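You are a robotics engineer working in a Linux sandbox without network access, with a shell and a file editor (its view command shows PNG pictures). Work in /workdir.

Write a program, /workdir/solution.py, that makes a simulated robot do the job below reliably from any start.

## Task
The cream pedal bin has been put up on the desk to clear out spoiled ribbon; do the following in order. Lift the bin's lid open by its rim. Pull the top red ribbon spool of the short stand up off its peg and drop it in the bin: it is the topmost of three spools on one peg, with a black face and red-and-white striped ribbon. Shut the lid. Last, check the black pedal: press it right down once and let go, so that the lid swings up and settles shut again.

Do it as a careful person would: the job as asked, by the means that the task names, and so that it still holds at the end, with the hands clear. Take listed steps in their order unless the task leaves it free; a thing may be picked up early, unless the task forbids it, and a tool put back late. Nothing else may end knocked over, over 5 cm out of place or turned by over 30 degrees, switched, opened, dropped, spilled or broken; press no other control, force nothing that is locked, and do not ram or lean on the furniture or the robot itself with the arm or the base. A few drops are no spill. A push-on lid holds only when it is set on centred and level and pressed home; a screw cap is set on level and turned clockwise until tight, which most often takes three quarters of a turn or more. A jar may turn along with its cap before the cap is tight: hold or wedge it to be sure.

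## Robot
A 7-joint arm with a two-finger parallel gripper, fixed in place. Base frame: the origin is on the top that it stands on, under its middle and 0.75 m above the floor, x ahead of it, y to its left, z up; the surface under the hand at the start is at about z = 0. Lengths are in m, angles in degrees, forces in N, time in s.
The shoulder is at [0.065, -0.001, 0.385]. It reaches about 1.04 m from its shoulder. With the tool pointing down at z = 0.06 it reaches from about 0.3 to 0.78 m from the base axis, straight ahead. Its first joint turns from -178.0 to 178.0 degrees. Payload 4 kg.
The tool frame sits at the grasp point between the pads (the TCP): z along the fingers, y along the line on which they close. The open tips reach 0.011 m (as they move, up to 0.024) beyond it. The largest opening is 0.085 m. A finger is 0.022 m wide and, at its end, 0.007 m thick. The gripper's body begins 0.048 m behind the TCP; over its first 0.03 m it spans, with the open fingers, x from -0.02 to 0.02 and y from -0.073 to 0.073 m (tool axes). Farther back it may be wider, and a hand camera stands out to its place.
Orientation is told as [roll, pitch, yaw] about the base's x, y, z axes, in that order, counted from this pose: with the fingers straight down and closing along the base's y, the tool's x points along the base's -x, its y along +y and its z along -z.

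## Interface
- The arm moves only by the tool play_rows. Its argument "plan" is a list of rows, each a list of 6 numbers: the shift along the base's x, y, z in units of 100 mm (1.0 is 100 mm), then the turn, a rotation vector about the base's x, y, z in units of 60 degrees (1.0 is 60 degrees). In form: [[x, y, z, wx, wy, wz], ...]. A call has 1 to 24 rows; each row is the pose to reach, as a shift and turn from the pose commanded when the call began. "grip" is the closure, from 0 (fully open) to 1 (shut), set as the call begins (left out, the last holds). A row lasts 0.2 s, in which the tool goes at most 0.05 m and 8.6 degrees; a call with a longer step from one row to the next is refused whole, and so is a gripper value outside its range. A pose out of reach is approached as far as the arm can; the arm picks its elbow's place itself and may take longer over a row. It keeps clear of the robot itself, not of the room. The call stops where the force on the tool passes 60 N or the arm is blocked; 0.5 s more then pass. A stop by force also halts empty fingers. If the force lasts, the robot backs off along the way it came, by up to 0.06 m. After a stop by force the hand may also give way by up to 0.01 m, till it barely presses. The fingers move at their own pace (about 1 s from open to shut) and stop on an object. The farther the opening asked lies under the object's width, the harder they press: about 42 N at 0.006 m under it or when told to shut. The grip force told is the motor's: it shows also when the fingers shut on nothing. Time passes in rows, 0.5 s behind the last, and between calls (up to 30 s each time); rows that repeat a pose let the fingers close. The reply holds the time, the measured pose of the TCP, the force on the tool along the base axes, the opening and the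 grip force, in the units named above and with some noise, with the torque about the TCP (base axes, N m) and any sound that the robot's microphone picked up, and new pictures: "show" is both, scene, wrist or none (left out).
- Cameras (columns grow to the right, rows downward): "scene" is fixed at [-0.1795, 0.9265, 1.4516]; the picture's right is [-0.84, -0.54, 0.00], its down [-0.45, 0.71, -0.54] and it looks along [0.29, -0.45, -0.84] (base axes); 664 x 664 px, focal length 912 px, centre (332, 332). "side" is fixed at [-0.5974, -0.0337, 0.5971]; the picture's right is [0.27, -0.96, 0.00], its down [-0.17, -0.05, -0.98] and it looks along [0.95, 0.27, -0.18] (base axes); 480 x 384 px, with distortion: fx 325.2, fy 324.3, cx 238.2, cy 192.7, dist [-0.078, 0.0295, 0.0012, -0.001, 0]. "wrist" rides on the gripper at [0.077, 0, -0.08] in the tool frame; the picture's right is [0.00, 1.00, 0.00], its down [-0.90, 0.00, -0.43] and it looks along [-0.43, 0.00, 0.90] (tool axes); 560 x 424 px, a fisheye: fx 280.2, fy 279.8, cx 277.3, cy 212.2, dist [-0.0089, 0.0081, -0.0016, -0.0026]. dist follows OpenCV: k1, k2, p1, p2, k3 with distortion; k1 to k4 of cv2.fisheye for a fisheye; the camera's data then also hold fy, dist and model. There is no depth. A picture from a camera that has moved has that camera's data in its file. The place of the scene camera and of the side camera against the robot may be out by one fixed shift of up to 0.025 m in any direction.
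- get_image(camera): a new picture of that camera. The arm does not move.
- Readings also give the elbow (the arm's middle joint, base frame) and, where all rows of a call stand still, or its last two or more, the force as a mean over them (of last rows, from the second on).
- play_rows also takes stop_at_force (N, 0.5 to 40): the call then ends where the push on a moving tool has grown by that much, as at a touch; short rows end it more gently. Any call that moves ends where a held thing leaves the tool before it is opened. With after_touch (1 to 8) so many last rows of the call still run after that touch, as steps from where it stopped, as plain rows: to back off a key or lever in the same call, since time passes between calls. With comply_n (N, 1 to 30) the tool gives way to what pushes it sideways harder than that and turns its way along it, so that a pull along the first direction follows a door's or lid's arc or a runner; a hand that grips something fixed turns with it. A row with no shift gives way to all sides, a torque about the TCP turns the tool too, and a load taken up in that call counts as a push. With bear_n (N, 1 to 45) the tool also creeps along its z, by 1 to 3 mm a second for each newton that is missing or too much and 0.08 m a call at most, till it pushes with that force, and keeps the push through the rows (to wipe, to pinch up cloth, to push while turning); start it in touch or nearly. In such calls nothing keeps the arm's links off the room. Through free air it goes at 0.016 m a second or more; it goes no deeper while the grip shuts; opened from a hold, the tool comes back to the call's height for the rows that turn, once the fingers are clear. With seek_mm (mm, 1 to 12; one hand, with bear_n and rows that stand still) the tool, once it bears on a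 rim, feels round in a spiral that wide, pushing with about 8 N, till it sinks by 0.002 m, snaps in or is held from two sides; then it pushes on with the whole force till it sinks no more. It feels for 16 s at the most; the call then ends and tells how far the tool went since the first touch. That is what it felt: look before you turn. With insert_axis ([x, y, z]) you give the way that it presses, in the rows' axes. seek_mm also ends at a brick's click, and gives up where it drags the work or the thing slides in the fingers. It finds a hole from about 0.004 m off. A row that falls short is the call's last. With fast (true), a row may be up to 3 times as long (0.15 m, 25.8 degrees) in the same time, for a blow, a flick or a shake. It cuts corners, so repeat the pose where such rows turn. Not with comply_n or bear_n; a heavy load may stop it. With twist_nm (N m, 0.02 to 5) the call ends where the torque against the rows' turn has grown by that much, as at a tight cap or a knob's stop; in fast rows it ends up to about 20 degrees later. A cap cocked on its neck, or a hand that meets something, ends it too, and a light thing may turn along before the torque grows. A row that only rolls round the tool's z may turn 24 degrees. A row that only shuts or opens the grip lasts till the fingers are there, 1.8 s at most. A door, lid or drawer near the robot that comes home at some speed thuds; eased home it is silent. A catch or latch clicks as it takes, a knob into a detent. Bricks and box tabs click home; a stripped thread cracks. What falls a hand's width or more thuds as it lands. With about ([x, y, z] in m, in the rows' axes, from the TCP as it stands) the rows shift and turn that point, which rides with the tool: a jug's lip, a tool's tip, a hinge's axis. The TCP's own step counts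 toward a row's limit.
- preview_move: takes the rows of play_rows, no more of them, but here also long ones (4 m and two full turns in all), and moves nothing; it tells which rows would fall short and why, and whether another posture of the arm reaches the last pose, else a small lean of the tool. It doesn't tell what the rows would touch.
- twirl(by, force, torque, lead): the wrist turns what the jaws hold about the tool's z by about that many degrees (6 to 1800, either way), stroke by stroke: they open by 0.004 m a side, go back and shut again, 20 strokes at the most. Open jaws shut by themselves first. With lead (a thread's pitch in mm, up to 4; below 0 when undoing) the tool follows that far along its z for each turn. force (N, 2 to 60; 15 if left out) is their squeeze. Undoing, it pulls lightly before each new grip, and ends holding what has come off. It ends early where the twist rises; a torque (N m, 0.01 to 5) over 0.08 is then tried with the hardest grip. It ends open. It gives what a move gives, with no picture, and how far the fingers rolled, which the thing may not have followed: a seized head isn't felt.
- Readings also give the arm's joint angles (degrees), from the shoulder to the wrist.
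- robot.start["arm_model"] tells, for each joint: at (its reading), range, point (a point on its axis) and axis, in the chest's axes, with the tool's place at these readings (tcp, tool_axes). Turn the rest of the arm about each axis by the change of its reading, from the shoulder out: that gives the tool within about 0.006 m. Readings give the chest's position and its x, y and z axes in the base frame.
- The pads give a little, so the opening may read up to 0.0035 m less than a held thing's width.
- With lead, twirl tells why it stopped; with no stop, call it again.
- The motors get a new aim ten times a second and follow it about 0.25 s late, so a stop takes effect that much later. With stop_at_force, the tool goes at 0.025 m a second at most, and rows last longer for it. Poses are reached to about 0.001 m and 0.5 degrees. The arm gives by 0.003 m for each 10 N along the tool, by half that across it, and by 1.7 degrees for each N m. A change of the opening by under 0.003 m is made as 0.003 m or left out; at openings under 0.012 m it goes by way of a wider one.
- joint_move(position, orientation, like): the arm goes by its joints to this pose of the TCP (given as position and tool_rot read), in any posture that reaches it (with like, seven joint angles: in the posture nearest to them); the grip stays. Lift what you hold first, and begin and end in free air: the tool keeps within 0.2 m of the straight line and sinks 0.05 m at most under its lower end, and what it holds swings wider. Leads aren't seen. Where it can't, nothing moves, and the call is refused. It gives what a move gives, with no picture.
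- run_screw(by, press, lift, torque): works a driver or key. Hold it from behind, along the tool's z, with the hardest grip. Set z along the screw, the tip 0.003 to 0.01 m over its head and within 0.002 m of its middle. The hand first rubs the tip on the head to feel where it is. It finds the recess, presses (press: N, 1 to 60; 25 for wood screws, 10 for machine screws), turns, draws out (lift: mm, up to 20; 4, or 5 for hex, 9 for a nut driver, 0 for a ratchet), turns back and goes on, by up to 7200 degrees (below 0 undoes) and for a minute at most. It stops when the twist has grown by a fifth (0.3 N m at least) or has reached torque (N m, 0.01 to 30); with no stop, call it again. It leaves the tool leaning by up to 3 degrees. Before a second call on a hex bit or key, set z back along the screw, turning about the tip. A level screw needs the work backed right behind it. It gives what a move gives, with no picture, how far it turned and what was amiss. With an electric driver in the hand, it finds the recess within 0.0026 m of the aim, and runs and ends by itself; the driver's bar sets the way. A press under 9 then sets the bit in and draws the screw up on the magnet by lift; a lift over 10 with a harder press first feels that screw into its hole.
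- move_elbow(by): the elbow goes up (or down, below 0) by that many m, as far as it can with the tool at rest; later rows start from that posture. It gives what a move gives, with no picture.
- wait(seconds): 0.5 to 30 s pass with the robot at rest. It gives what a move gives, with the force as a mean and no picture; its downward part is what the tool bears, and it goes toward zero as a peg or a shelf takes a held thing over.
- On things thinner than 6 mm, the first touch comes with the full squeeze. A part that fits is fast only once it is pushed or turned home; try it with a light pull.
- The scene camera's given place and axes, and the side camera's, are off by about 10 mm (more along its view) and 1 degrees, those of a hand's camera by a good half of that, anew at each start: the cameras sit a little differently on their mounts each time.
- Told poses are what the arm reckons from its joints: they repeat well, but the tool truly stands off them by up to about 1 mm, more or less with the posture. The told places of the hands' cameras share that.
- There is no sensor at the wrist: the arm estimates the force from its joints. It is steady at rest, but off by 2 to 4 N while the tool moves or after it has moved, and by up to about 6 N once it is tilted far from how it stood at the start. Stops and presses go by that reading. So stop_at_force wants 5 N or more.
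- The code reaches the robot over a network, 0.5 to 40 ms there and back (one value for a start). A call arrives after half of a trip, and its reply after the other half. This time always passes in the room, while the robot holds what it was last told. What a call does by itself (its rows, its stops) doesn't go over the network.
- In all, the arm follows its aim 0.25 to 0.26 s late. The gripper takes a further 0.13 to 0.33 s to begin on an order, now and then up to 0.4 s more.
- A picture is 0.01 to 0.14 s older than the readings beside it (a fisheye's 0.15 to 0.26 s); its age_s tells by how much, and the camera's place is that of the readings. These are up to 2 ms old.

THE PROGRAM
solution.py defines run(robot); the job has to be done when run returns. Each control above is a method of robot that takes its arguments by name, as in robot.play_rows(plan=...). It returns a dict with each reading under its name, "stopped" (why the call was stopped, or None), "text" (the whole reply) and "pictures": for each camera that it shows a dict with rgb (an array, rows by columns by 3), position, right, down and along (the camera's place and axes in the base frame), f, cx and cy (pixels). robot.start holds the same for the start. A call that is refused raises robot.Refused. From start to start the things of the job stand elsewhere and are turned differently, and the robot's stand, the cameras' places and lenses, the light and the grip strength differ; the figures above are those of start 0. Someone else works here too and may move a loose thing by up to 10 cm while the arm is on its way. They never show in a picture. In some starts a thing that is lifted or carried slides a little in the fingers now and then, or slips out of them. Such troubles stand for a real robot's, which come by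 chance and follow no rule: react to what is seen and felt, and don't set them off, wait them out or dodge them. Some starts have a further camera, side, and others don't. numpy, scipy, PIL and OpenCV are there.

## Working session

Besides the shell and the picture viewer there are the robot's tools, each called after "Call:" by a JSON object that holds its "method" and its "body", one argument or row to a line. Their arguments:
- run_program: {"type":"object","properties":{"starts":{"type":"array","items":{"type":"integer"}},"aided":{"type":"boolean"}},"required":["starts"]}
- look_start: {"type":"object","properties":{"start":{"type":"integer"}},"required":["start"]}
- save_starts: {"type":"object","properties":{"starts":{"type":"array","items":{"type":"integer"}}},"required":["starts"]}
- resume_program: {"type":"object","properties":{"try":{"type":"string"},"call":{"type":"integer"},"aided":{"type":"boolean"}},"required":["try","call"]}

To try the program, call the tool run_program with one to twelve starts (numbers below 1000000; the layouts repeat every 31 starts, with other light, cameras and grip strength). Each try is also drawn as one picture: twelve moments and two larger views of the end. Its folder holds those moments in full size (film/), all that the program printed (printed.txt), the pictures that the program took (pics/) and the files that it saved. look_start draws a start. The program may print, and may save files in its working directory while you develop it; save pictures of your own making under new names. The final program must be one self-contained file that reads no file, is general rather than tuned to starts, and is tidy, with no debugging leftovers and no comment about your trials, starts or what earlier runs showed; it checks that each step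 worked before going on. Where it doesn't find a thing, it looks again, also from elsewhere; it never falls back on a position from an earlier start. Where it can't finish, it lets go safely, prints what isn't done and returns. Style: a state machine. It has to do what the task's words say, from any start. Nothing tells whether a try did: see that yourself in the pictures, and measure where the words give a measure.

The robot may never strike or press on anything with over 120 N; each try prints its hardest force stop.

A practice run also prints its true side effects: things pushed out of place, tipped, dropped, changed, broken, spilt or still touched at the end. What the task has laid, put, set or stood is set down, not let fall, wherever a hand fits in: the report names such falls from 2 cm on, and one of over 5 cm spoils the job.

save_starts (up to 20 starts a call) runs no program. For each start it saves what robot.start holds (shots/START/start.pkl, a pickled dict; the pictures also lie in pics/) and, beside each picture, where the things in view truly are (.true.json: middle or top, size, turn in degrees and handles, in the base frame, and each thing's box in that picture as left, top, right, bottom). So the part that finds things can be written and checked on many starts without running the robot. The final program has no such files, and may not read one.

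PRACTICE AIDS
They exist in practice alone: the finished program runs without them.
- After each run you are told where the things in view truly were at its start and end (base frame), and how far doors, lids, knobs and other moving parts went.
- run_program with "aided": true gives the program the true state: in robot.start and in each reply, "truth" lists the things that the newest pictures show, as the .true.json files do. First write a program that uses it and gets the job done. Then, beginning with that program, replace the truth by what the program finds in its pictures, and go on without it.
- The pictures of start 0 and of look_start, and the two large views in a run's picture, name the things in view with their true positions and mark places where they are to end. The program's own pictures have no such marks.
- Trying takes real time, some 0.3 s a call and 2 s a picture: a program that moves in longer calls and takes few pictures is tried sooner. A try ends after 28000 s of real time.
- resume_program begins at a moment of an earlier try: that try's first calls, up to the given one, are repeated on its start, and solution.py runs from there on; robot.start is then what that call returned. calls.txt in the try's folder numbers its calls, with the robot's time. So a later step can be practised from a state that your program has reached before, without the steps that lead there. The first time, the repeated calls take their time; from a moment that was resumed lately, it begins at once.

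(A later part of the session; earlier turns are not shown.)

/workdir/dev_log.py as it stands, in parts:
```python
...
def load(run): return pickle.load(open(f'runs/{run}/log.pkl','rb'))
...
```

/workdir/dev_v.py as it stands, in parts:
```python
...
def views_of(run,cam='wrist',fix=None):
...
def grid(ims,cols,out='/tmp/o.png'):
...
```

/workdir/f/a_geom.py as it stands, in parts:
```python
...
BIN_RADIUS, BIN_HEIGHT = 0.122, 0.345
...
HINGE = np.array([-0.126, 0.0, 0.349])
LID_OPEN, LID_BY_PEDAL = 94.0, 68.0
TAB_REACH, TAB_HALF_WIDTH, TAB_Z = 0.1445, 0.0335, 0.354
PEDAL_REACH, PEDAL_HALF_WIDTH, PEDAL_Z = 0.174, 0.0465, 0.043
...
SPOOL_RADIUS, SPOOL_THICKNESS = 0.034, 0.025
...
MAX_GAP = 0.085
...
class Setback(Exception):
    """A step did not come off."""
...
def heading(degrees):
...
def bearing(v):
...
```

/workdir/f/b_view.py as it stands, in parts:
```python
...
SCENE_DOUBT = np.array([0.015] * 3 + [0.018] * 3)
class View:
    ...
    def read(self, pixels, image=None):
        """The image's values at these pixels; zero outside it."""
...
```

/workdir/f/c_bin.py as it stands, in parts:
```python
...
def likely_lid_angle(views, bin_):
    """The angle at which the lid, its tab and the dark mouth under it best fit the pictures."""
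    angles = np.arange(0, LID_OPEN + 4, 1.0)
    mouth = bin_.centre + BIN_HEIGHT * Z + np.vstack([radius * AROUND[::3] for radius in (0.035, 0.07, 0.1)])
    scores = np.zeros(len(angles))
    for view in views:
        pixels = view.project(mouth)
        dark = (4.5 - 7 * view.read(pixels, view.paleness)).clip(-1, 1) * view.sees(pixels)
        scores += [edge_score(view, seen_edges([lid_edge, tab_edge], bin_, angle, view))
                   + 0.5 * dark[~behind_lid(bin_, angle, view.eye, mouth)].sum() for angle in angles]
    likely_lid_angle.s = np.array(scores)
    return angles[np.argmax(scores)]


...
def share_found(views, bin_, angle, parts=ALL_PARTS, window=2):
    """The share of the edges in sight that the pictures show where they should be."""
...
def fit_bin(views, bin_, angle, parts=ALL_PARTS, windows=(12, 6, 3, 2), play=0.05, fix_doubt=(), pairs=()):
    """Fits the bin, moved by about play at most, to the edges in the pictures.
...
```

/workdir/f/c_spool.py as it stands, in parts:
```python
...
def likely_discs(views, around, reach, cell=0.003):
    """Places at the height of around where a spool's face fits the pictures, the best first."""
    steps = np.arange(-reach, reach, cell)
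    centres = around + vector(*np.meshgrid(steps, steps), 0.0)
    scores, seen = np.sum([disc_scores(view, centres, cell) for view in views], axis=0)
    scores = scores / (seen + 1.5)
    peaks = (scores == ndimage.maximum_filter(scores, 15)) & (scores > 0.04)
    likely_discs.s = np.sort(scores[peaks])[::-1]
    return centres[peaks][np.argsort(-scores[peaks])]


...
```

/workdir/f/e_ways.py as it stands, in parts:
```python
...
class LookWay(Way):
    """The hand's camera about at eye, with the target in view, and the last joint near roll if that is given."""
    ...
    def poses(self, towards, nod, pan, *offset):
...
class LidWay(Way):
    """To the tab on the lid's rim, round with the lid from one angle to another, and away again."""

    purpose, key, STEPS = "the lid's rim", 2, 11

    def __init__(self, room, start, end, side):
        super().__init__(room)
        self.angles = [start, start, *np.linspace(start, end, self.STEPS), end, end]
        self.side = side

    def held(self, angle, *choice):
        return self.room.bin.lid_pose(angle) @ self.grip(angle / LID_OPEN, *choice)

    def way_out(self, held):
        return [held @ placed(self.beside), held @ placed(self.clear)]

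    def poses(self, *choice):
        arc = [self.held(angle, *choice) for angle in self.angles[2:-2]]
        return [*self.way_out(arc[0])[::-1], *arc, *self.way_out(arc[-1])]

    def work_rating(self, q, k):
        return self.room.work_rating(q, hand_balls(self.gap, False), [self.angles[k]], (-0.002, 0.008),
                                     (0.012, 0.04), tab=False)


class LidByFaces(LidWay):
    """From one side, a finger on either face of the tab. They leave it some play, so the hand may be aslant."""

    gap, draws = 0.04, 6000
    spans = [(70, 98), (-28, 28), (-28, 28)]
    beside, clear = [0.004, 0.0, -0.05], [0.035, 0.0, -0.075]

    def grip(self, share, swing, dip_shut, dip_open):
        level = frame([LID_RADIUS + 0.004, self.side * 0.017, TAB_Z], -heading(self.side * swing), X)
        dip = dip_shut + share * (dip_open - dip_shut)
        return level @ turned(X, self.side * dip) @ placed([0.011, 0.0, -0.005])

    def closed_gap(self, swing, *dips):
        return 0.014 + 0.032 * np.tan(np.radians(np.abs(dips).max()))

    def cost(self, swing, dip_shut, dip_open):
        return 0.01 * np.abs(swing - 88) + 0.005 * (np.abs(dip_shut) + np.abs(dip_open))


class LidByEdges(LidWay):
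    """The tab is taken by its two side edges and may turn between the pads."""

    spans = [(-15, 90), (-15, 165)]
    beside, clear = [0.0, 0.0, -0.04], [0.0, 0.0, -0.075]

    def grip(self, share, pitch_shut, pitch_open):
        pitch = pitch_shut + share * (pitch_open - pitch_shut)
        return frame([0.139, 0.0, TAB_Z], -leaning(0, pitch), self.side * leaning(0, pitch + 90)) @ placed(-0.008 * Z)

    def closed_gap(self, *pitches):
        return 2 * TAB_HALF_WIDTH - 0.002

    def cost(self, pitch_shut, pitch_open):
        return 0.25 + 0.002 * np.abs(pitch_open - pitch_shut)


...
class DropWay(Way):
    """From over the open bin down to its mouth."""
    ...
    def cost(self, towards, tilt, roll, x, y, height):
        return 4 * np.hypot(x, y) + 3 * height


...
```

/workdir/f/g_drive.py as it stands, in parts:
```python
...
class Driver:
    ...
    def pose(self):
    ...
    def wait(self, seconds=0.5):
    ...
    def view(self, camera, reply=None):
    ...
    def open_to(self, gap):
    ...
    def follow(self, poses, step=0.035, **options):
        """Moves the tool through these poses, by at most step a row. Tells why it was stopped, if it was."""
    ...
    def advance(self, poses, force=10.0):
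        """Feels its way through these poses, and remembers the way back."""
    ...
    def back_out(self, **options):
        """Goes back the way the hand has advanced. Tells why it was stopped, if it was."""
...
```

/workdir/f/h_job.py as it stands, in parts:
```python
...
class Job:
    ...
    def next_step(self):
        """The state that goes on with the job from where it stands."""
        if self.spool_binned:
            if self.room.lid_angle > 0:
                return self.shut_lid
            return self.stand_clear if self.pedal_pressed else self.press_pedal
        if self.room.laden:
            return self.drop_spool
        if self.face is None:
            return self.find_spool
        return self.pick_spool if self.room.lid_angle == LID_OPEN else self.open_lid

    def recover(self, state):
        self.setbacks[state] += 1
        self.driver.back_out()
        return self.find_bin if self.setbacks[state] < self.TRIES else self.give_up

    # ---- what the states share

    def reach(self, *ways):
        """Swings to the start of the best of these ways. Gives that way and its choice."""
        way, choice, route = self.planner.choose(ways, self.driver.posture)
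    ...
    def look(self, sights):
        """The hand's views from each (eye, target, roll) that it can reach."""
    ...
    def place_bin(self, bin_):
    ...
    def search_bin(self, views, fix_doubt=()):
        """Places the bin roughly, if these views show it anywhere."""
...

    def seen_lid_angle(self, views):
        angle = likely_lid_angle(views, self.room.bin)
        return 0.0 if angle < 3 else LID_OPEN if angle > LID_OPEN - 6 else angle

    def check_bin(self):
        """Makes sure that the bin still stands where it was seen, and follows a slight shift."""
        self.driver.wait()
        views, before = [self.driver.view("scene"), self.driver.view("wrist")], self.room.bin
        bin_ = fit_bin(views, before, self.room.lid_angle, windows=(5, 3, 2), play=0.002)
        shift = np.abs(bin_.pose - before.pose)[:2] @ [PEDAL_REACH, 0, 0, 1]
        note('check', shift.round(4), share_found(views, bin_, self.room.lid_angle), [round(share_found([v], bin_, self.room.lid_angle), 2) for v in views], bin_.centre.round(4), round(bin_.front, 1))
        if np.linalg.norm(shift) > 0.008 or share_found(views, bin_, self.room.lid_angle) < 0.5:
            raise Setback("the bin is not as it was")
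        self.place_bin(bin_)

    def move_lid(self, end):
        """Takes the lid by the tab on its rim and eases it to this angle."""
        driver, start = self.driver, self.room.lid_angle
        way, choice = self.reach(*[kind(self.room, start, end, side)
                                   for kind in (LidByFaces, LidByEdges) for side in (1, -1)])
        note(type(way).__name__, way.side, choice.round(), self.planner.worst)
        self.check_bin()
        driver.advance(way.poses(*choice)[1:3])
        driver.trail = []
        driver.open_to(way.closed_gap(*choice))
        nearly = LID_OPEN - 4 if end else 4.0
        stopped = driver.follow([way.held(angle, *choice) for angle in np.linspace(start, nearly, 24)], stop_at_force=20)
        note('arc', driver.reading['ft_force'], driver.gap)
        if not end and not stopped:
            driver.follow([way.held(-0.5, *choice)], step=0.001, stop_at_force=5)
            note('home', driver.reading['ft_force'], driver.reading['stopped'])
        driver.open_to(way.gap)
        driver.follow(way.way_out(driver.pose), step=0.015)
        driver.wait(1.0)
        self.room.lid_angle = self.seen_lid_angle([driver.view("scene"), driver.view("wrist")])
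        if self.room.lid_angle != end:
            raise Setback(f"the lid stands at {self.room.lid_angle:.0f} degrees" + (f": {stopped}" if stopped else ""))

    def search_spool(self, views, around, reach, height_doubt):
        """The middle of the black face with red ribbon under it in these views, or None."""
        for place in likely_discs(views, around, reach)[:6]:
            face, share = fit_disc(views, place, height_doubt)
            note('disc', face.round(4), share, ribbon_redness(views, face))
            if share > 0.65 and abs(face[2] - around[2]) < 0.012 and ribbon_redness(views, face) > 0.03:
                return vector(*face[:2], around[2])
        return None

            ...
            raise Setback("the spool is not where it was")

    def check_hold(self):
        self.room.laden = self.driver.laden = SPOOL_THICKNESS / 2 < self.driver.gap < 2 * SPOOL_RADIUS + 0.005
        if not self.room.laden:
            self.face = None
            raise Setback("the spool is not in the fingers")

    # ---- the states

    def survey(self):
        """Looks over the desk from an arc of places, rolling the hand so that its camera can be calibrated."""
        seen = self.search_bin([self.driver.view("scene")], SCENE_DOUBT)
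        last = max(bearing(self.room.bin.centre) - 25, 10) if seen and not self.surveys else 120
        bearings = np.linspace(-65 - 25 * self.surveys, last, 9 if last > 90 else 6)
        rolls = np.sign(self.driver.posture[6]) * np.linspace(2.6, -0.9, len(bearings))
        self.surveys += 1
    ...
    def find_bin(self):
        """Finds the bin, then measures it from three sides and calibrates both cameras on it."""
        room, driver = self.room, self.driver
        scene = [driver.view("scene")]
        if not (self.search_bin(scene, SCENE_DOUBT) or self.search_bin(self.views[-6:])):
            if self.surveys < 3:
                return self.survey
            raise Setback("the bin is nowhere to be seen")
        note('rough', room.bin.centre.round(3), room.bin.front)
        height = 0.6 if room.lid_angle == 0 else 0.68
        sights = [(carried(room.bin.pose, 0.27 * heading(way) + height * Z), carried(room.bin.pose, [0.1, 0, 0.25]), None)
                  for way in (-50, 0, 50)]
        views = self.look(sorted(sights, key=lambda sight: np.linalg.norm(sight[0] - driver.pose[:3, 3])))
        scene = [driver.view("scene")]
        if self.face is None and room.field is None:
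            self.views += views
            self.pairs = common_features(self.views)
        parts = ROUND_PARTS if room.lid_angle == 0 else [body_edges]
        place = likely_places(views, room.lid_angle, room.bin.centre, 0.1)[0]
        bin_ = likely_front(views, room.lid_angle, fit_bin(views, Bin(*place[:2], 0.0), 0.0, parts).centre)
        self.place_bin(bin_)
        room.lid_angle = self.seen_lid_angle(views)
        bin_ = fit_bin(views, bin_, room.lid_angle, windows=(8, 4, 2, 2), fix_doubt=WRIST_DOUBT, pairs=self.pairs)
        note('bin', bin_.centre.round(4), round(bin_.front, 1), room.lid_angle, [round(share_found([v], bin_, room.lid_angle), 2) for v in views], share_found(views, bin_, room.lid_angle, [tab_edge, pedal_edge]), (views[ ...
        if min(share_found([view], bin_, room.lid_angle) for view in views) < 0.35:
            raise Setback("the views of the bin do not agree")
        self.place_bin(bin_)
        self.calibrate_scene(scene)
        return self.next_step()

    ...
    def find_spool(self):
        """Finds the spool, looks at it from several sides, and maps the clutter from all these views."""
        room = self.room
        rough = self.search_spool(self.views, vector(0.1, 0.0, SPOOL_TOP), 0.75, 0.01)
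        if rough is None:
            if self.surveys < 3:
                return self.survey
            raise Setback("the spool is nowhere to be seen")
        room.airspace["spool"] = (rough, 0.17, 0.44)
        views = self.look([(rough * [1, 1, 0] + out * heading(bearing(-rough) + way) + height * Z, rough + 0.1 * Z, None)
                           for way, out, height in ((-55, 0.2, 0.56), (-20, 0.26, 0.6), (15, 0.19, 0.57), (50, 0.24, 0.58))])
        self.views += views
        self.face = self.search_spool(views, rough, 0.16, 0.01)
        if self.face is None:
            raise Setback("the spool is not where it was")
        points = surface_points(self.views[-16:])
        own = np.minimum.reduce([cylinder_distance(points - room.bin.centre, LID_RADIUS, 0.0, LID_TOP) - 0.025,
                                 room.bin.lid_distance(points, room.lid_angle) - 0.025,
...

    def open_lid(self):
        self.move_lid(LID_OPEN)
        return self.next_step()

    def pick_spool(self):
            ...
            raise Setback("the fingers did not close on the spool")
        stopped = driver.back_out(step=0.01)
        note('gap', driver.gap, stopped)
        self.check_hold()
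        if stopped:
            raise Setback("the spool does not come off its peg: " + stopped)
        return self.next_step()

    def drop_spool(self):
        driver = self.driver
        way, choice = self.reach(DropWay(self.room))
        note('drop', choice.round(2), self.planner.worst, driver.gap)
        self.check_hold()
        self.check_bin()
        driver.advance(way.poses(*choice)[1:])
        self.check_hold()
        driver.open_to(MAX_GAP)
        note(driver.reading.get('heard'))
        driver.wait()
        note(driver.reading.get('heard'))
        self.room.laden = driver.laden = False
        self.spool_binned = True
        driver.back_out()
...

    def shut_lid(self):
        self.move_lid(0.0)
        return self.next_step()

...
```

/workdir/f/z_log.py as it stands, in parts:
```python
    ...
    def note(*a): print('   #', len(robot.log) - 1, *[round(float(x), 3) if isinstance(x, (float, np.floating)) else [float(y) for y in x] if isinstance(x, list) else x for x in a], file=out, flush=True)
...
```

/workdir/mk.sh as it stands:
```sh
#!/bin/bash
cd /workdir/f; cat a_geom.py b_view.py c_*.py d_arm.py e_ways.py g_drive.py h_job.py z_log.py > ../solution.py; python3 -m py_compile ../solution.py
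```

View /tmp/o.png

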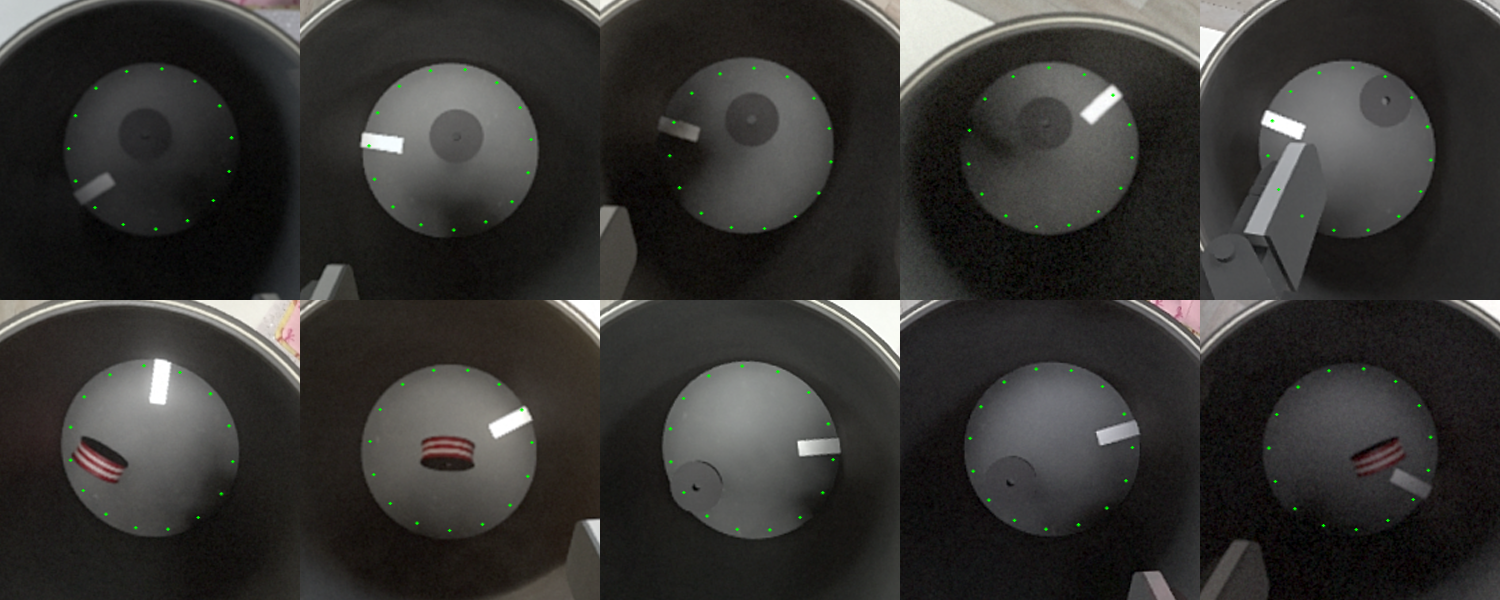

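```bash
cd /workdir; cp -r f old/f_ctx3; python3 - <<'E'
import re
def sub(path, a, b, n=1):
    s=open(path).read(); assert s.count(a)>=1, (path,a); assert n is None or s.count(a)==n,(path,a,s.count(a)); open(path,'w').write(s.replace(a,b))
sub('f/a_geom.py','LID_OPEN, LID_BY_PEDAL = 94.0, 68.0','LID_OPEN, LID_STAYS_UP, LID_BY_PEDAL = 94.0, 84.0, 68.0')
sub('f/c_bin.py','    likely_lid_angle.s = np.array(scores)\n    return angles[np.argmax(scores)]','    best = angles[np.argmax(scores)]\n    return 0.0 if best < 7 else min(best, LID_OPEN)')
sub('f/c_spool.py','    likely_discs.s = np.sort(scores[peaks])[::-1]\n','')
sub('f/e_ways.py','''    """To the tab on the lid's rim, round with the lid from one angle to another, and away again."""

    purpose, key, STEPS = "the lid's rim", 2, 11

    def __init__(self, room, start, end, side):
        super().__init__(room)
        self.angles = [start, start, *np.linspace(start, end, self.STEPS), end, end]
        self.side = side
''','''    """To the tab on the lid's rim, round with the lid till it is open or shut, and away again."""

    purpose, key = "the lid's rim", 2

    def __init__(self, room, opening, side):
        super().__init__(room)
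        start, end = room.lid_angle, self.widest if opening else 0.0
        self.angles = [start, start, *np.linspace(start, end, 11), end, end]
        self.side = side
''')
sub('f/e_ways.py','    gap, draws = 0.04, 6000\n','    gap, draws, widest = 0.04, 6000, LID_OPEN - 1.5\n')
sub('f/e_ways.py','    spans = [(-15, 90), (-15, 165)]\n','    widest = LID_OPEN - 5\n    spans = [(-15, 90), (-15, 165)]\n')
sub('f/e_ways.py','return 4 * np.hypot(x, y) + 3 * height','return 4 * np.hypot(x, y) + 3 * height + 0.004 * tilt')
h='f/h_job.py'
sub(h,'return self.pick_spool if self.room.lid_angle == LID_OPEN else self.open_lid','return self.pick_spool if self.room.lid_angle >= LID_STAYS_UP else self.open_lid')
s=open(h).read()
a=s.index('    def seen_lid_angle'); b=s.index('    def search_spool')
s=s[:a]+'''    def follow_bin(self, views, lid_angle):
        """Follows a slight shift of the bin, whose lid should be near this angle; else raises a setback."""
        room, before = self.room, self.room.bin
        bin_ = fit_bin(views, before, lid_angle, windows=(5, 3, 2), play=0.002)
        room.lid_angle = likely_lid_angle(views, bin_)
        shift = np.abs(bin_.pose - before.pose)[:2] @ [PEDAL_REACH, 0, 0, 1]
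        note('check', shift.round(4), room.lid_angle, [round(share_found([v], bin_, room.lid_angle), 2) for v in views], bin_.centre.round(4), round(bin_.front, 1))
        if np.linalg.norm(shift) > 0.008 or share_found(views, bin_, room.lid_angle) < 0.5:
            raise Setback("the bin is not where it was")
        if abs(room.lid_angle - lid_angle) > 7:
            raise Setback(f"the lid stands at {room.lid_angle:.0f} degrees")
        self.place_bin(bin_)

    def check_bin(self, lid_angle):
        self.driver.wait()
        self.follow_bin([self.driver.view("scene"), self.driver.view("wrist")], lid_angle)

    def move_lid(self, opening):
        """Takes the lid by the tab on its rim and eases it open or shut."""
        driver, room = self.driver, self.room
        way, choice = self.reach(*[kind(room, opening, side) for kind in (LidByFaces, LidByEdges) for side in (1, -1)])
        note(type(way).__name__, way.side, choice.round(), self.planner.worst)
        self.check_bin(room.lid_angle)
        arc = [way.held(angle, *choice) for angle in np.linspace(room.lid_angle, way.widest if opening else 4.0, 24)]
        driver.advance([way.way_out(arc[0])[0], arc[0]], force=6)
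        driver.trail = []
        driver.open_to(way.closed_gap(*choice))
        stopped = driver.follow(arc[1:], stop_at_force=20)
        note('arc', driver.reading['ft_force'], driver.gap, stopped)
        if not opening and not stopped:
            driver.follow([way.held(-0.5, *choice)], step=0.001, stop_at_force=5)
            note('home', driver.reading['ft_force'], driver.reading['stopped'])
        driver.open_to(way.gap)
        driver.follow(way.way_out(driver.pose), step=0.015)
        room.lid_angle = LID_OPEN - 2 if opening else 0.0
        self.check_bin(room.lid_angle)

'''+s[b:]
open(h,'w').write(s)
sub(h,'self.check_bin()','self.check_bin(self.room.lid_angle)',None)
sub(h,'room.lid_angle = self.seen_lid_angle(views)\n','room.lid_angle = likely_lid_angle(views, bin_)\n')
sub(h,'self.move_lid(LID_OPEN)','self.move_lid(opening=True)')
sub(h,'self.move_lid(0.0)','self.move_lid(opening=False)')
sub(h,'''        room = self.room
        views = self.look([(0.4 * heading(bearing(room.bin.centre) - 35) + 0.62 * Z, room.bin.centre + 0.3 * Z, None)])
        room.lid_angle = self.seen_lid_angle(views + [self.driver.view("scene")])
        if room.lid_angle > 0:
            raise Setback("the lid has not settled shut")
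''','''        centre = self.room.bin.centre
        views = self.look([(0.4 * heading(bearing(centre) - 35) + 0.62 * Z, centre + 0.3 * Z, None)])
        self.follow_bin([self.driver.view("scene"), *views], 0.0)
''')
E
grep -n "check_bin\|seen_lid" f/h_job.py
```

```text
104:    def check_bin(self, lid_angle):
113:        self.check_bin(room.lid_angle)
126:        self.check_bin(room.lid_angle)
261:        self.check_bin(self.room.lid_angle)
282:        self.check_bin(self.room.lid_angle)
284:        self.check_bin(self.room.lid_angle)
```

```bash
cd /workdir; cat > ed.py <<'E'
def sub(path, a, b, n=1):
    s=open(path).read(); assert s.count(a)>=1, (path,a); assert n is None or s.count(a)==n,(path,a,s.count(a)); open(path,'w').write(s.replace(a,b))
def between(path, a, b, new):
    s=open(path).read(); i=s.index(a); j=s.index(b,i) if b else len(s); open(path,'w').write(s[:i]+new+s[j:])
h='f/h_job.py'
E
python3 - <<'E'
from ed import *
between(h,'    def follow_bin','    def move_lid','''    def check_bin(self):
        """Makes sure that the bin and its lid stand as expected, and follows a slight shift."""
        room, before, expected = self.room, self.room.bin, self.room.lid_angle
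        self.driver.wait()
        views = [self.driver.view("scene"), self.driver.view("wrist")]
        bin_ = fit_bin(views, before, expected, windows=(5, 3, 2), play=0.002)
        room.lid_angle = likely_lid_angle(views, bin_)
        shift = np.abs(bin_.pose - before.pose)[:2] @ [PEDAL_REACH, 0, 0, 1]
        note('check', shift.round(4), room.lid_angle, [round(share_found([v], bin_, room.lid_angle), 2) for v in views], bin_.centre.round(4), round(bin_.front, 1))
        if np.linalg.norm(shift) > 0.008 or share_found(views, bin_, room.lid_angle) < 0.5:
            raise Setback("the bin is not where it was")
        if abs(room.lid_angle - expected) > 7:
            raise Setback(f"the lid stands at {room.lid_angle:.0f} degrees")
        self.place_bin(bin_)

''')
sub(h,'self.check_bin(self.room.lid_angle)','self.check_bin()',None)
sub(h,'self.check_bin(room.lid_angle)','self.check_bin()',None)
sub(h,'''        views = self.look([(0.4 * heading(bearing(centre) - 35) + 0.62 * Z, centre + 0.3 * Z, None)])
        self.follow_bin([self.driver.view("scene"), *views], 0.0)
''','''        self.reach(LookWay(self.room, 0.4 * heading(bearing(centre) - 35) + 0.62 * Z, centre + 0.3 * Z))
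        self.check_bin()
''')
between(h,'    def check_hold','    # ---- the states','''    def holds_spool(self):
        """Feels for the spool with the fingers. If it has gone, opens them and notes that it has to be found anew."""
        driver = self.driver
        driver.open_to(0.0)
        self.room.laden = driver.laden = SPOOL_THICKNESS - 0.006 < driver.gap < 2 * SPOOL_RADIUS + 0.005
        note('hold', driver.gap)
        if not driver.laden:
            driver.open_to(MAX_GAP)
            self.face, self.views, self.surveys = None, [], 0
            self.spool_binned = np.linalg.norm((driver.pose[:3, 3] - self.room.bin.centre)[:2]) < BIN_RADIUS / 2
        return driver.laden

''')
sub(h,'''        self.setbacks[state] += 1
        self.driver.back_out()
        return self.find_bin if self.setbacks[state] < self.TRIES else self.give_up
''','''        self.setbacks[state] += 1
        if self.room.laden:
            self.holds_spool()
        self.driver.back_out()
        if self.setbacks[state] >= self.TRIES:
            return self.give_up
        return self.find_bin if self.views or self.spool_binned else self.survey
''')
sub(h,'''        stopped = driver.back_out(step=0.01)
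        note('gap', driver.gap, stopped)
        self.check_hold()
        if stopped:
            raise Setback("the spool does not come off its peg: " + stopped)
''','''        self.room.laden = driver.laden = True
        stopped = driver.back_out(step=0.01)
        note('gap', driver.gap, stopped)
        if stopped or not self.holds_spool():
            raise Setback("the spool did not come up with the hand" + (f": {stopped}" if stopped else ""))
''')
between(h,'    def drop_spool','    def shut_lid','''    def drop_spool(self):
        driver = self.driver
        way, choice = self.reach(DropWay(self.room))
        note('drop', choice.round(2), self.planner.worst, driver.gap)
        self.check_bin()
        driver.advance(way.poses(*choice)[1:])
        driver.open_to(MAX_GAP)
        driver.wait()
        if self.holds_spool():
            raise Setback("the spool has stayed in the fingers")
        driver.back_out()
        return self.next_step()

''')
E
./mk.sh; grep -n "self.views" f/h_job.py
```

```text
13:        self.views = [self.driver.view("wrist", robot.start)]
49:        return self.find_bin if self.views or self.spool_binned else self.survey
155:            self.face, self.views, self.surveys = None, [], 0
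168:        self.views += self.look([(0.37 * heading(way) + 0.6 * Z, (0.5 + 0.12 * (k % 2)) * heading(way) + 0.12 * Z, roll)
170:        self.pairs = common_features(self.views)
178:        if not (self.search_bin(scene, SCENE_DOUBT) or self.search_bin(self.views[-6:])):
189:            self.views += views
190:            self.pairs = common_features(self.views)
215:        rough = self.search_spool(self.views, vector(0.1, 0.0, SPOOL_TOP), 0.75, 0.01)
223:        self.views += views
227:        points = surface_points(self.views[-16:])
```

```bash
cd /workdir; export OMP_NUM_THREADS=1; cat > /tmp/t4.py <<'E'
exec(open('dev_v.py').read())
L=load('014_start8'); seen={}
for n,k,d in L[:60]:
    for t in d.get('truth',[]): seen[(t['name'],tuple(np.round(t['centre'],2)))]=t
for k,t in sorted(seen.items(),key=lambda x:x[0][0]): print(t['name'],t['centre'],t.get('size'),end='; ')
V=views_of('014_start8'); S=views_of('014_start8','scene')
grid([cv2.resize(S[0].rgb,(640,640)),cv2.resize(V[11].rgb[:,68:492],(640,640))],2)
E
python3 /tmp/t4.py
```

```text
bow sticker [0.382, 0.113, 0.176] [0.024, 0.041, 0.001]; care card [0.564, 0.195, 0.176] [0.106, 0.135, 0.001]; cradle jaw [0.689, 0.015, 0.397] None; gift note card [0.57, 0.196, 0.176] [0.111, 0.139, 0.001]; glass vase [0.191, -0.488, 0.11] [0.11, 0.11, 0.22]; mini case of clips [0.576, -0.457, 0.254] [0.066, 0.046, 0.029]; mini case of clips [0.624, -0.41, 0.254] [0.066, 0.046, 0.029]; mini case of clips [0.672, -0.361, 0.254] [0.066, 0.046, 0.029]; mini case of clips [0.723, -0.31, 0.254] [0.066, 0.046, 0.029]; pedal [0.131, 0.721, 0.039] None; pedal bin [0.228, 0.607, 0.173] [0.25, 0.25, 0.345]; pedal bin lid [0.227, 0.607, 0.363] None; phone cradle [0.698, -0.048, 0.395] None; phone holder boom [0.515, -0.317, 0.399] None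; red gift box [0.516, 0.138, 0.131] [0.27, 0.19, 0.086]; ribbon spool [0.606, -0.034, 0.071] [0.068, 0.068, 0.025]; rope handle [0.724, 0.072, 0.222] None; sticker pouch [0.475, 0.109, 0.176] [0.13, 0.189, 0.001]; sticky note block [0.791, -0.243, 0.456] [0.052, 0.052, 0.02]; sticky note block [0.791, -0.243, 0.414] [0.052, 0.052, 0.02]; sticky note block [0.846, -0.188, 0.456] [0.052, 0.052, 0.02]; sticky note block [0.846, -0.188, 0.414] [0.052, 0.052, 0.02]; thank-you card [0.567, 0.19, 0.177] [0.112, 0.141, 0.001]; tissue-wrapped parcel [0.513, 0.142, 0.134] [0.262, 0.172, 0.083]; top right drawer of the white chest [0.841, -0.294, 0.492] None; washi tape roll [0.558, -0.468, 0.209] [0.035, 0.035, 0.016]; washi tape roll [0.547, -0.479, 0.209] [0.035, 0.035, 0.016]; washi tape roll [0.57, -0.456, 0.209] [0.035, 0.035, 0.016]; washi tape roll [0.582, -0.444, 0.209] [0.035, 0.035, 0.016]; washi tape roll [0.594, -0.432, 0.209] [0.035, 0.035, 0.016]; washi tape roll [0.606, -0.42, 0.209] [0.035, 0.035, 0.016]; washi tape roll [0.617, -0.409, 0.209] [0.035, 0.035, 0.016]; white tulip bunch [0.315, -0.135, 0.071] [0.363, 0.238, 0.145]; yellow backing card [0.455, 0.098, 0.176] [0.1, 0.088, 0.001]; 
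```

View /tmp/o.png

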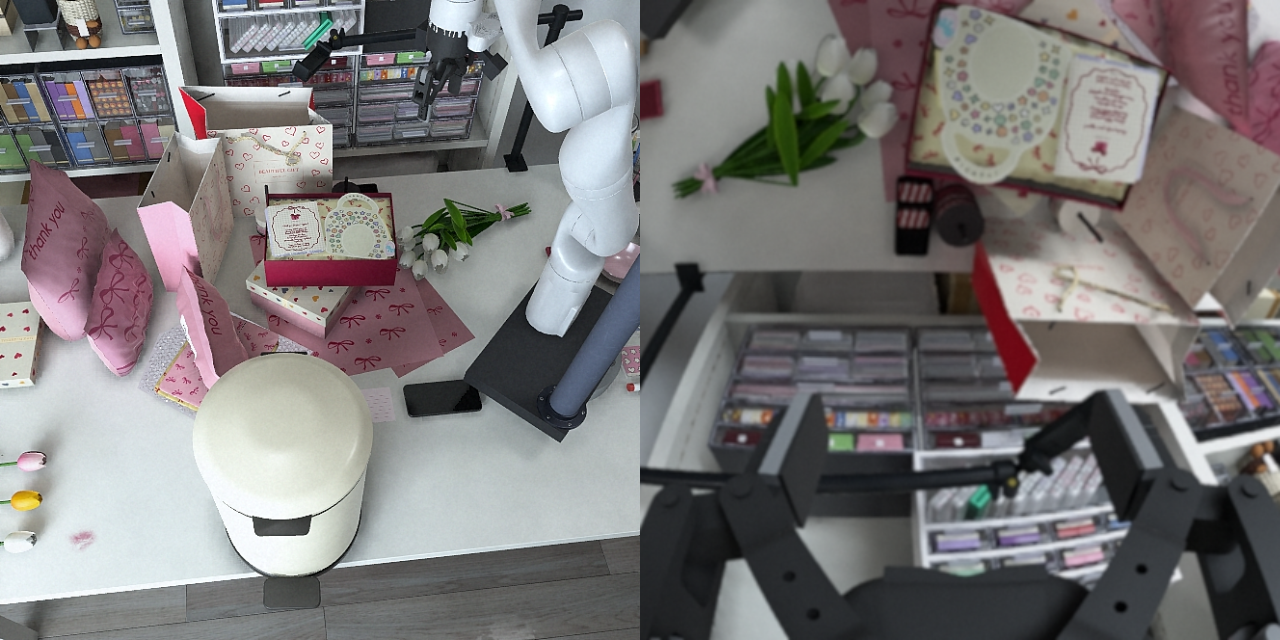

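```bash
cd /workdir; python3 - <<'E'
from ed import *
sub(h,'driver.advance([way.way_out(arc[0])[0], arc[0]], force=6)','driver.advance([way.way_out(arc[0])[0], arc[0]])')
sub(h,'if not (self.search_bin(scene, SCENE_DOUBT) or self.search_bin(self.views[-6:])):','if not (self.search_bin(scene, SCENE_DOUBT) or self.views and self.search_bin(self.views[-6:])):')
sub(h,'if self.face is None and room.field is None:','if self.face is None and not self.spool_binned:')
E
./mk.sh
```

```text
(no output)
```

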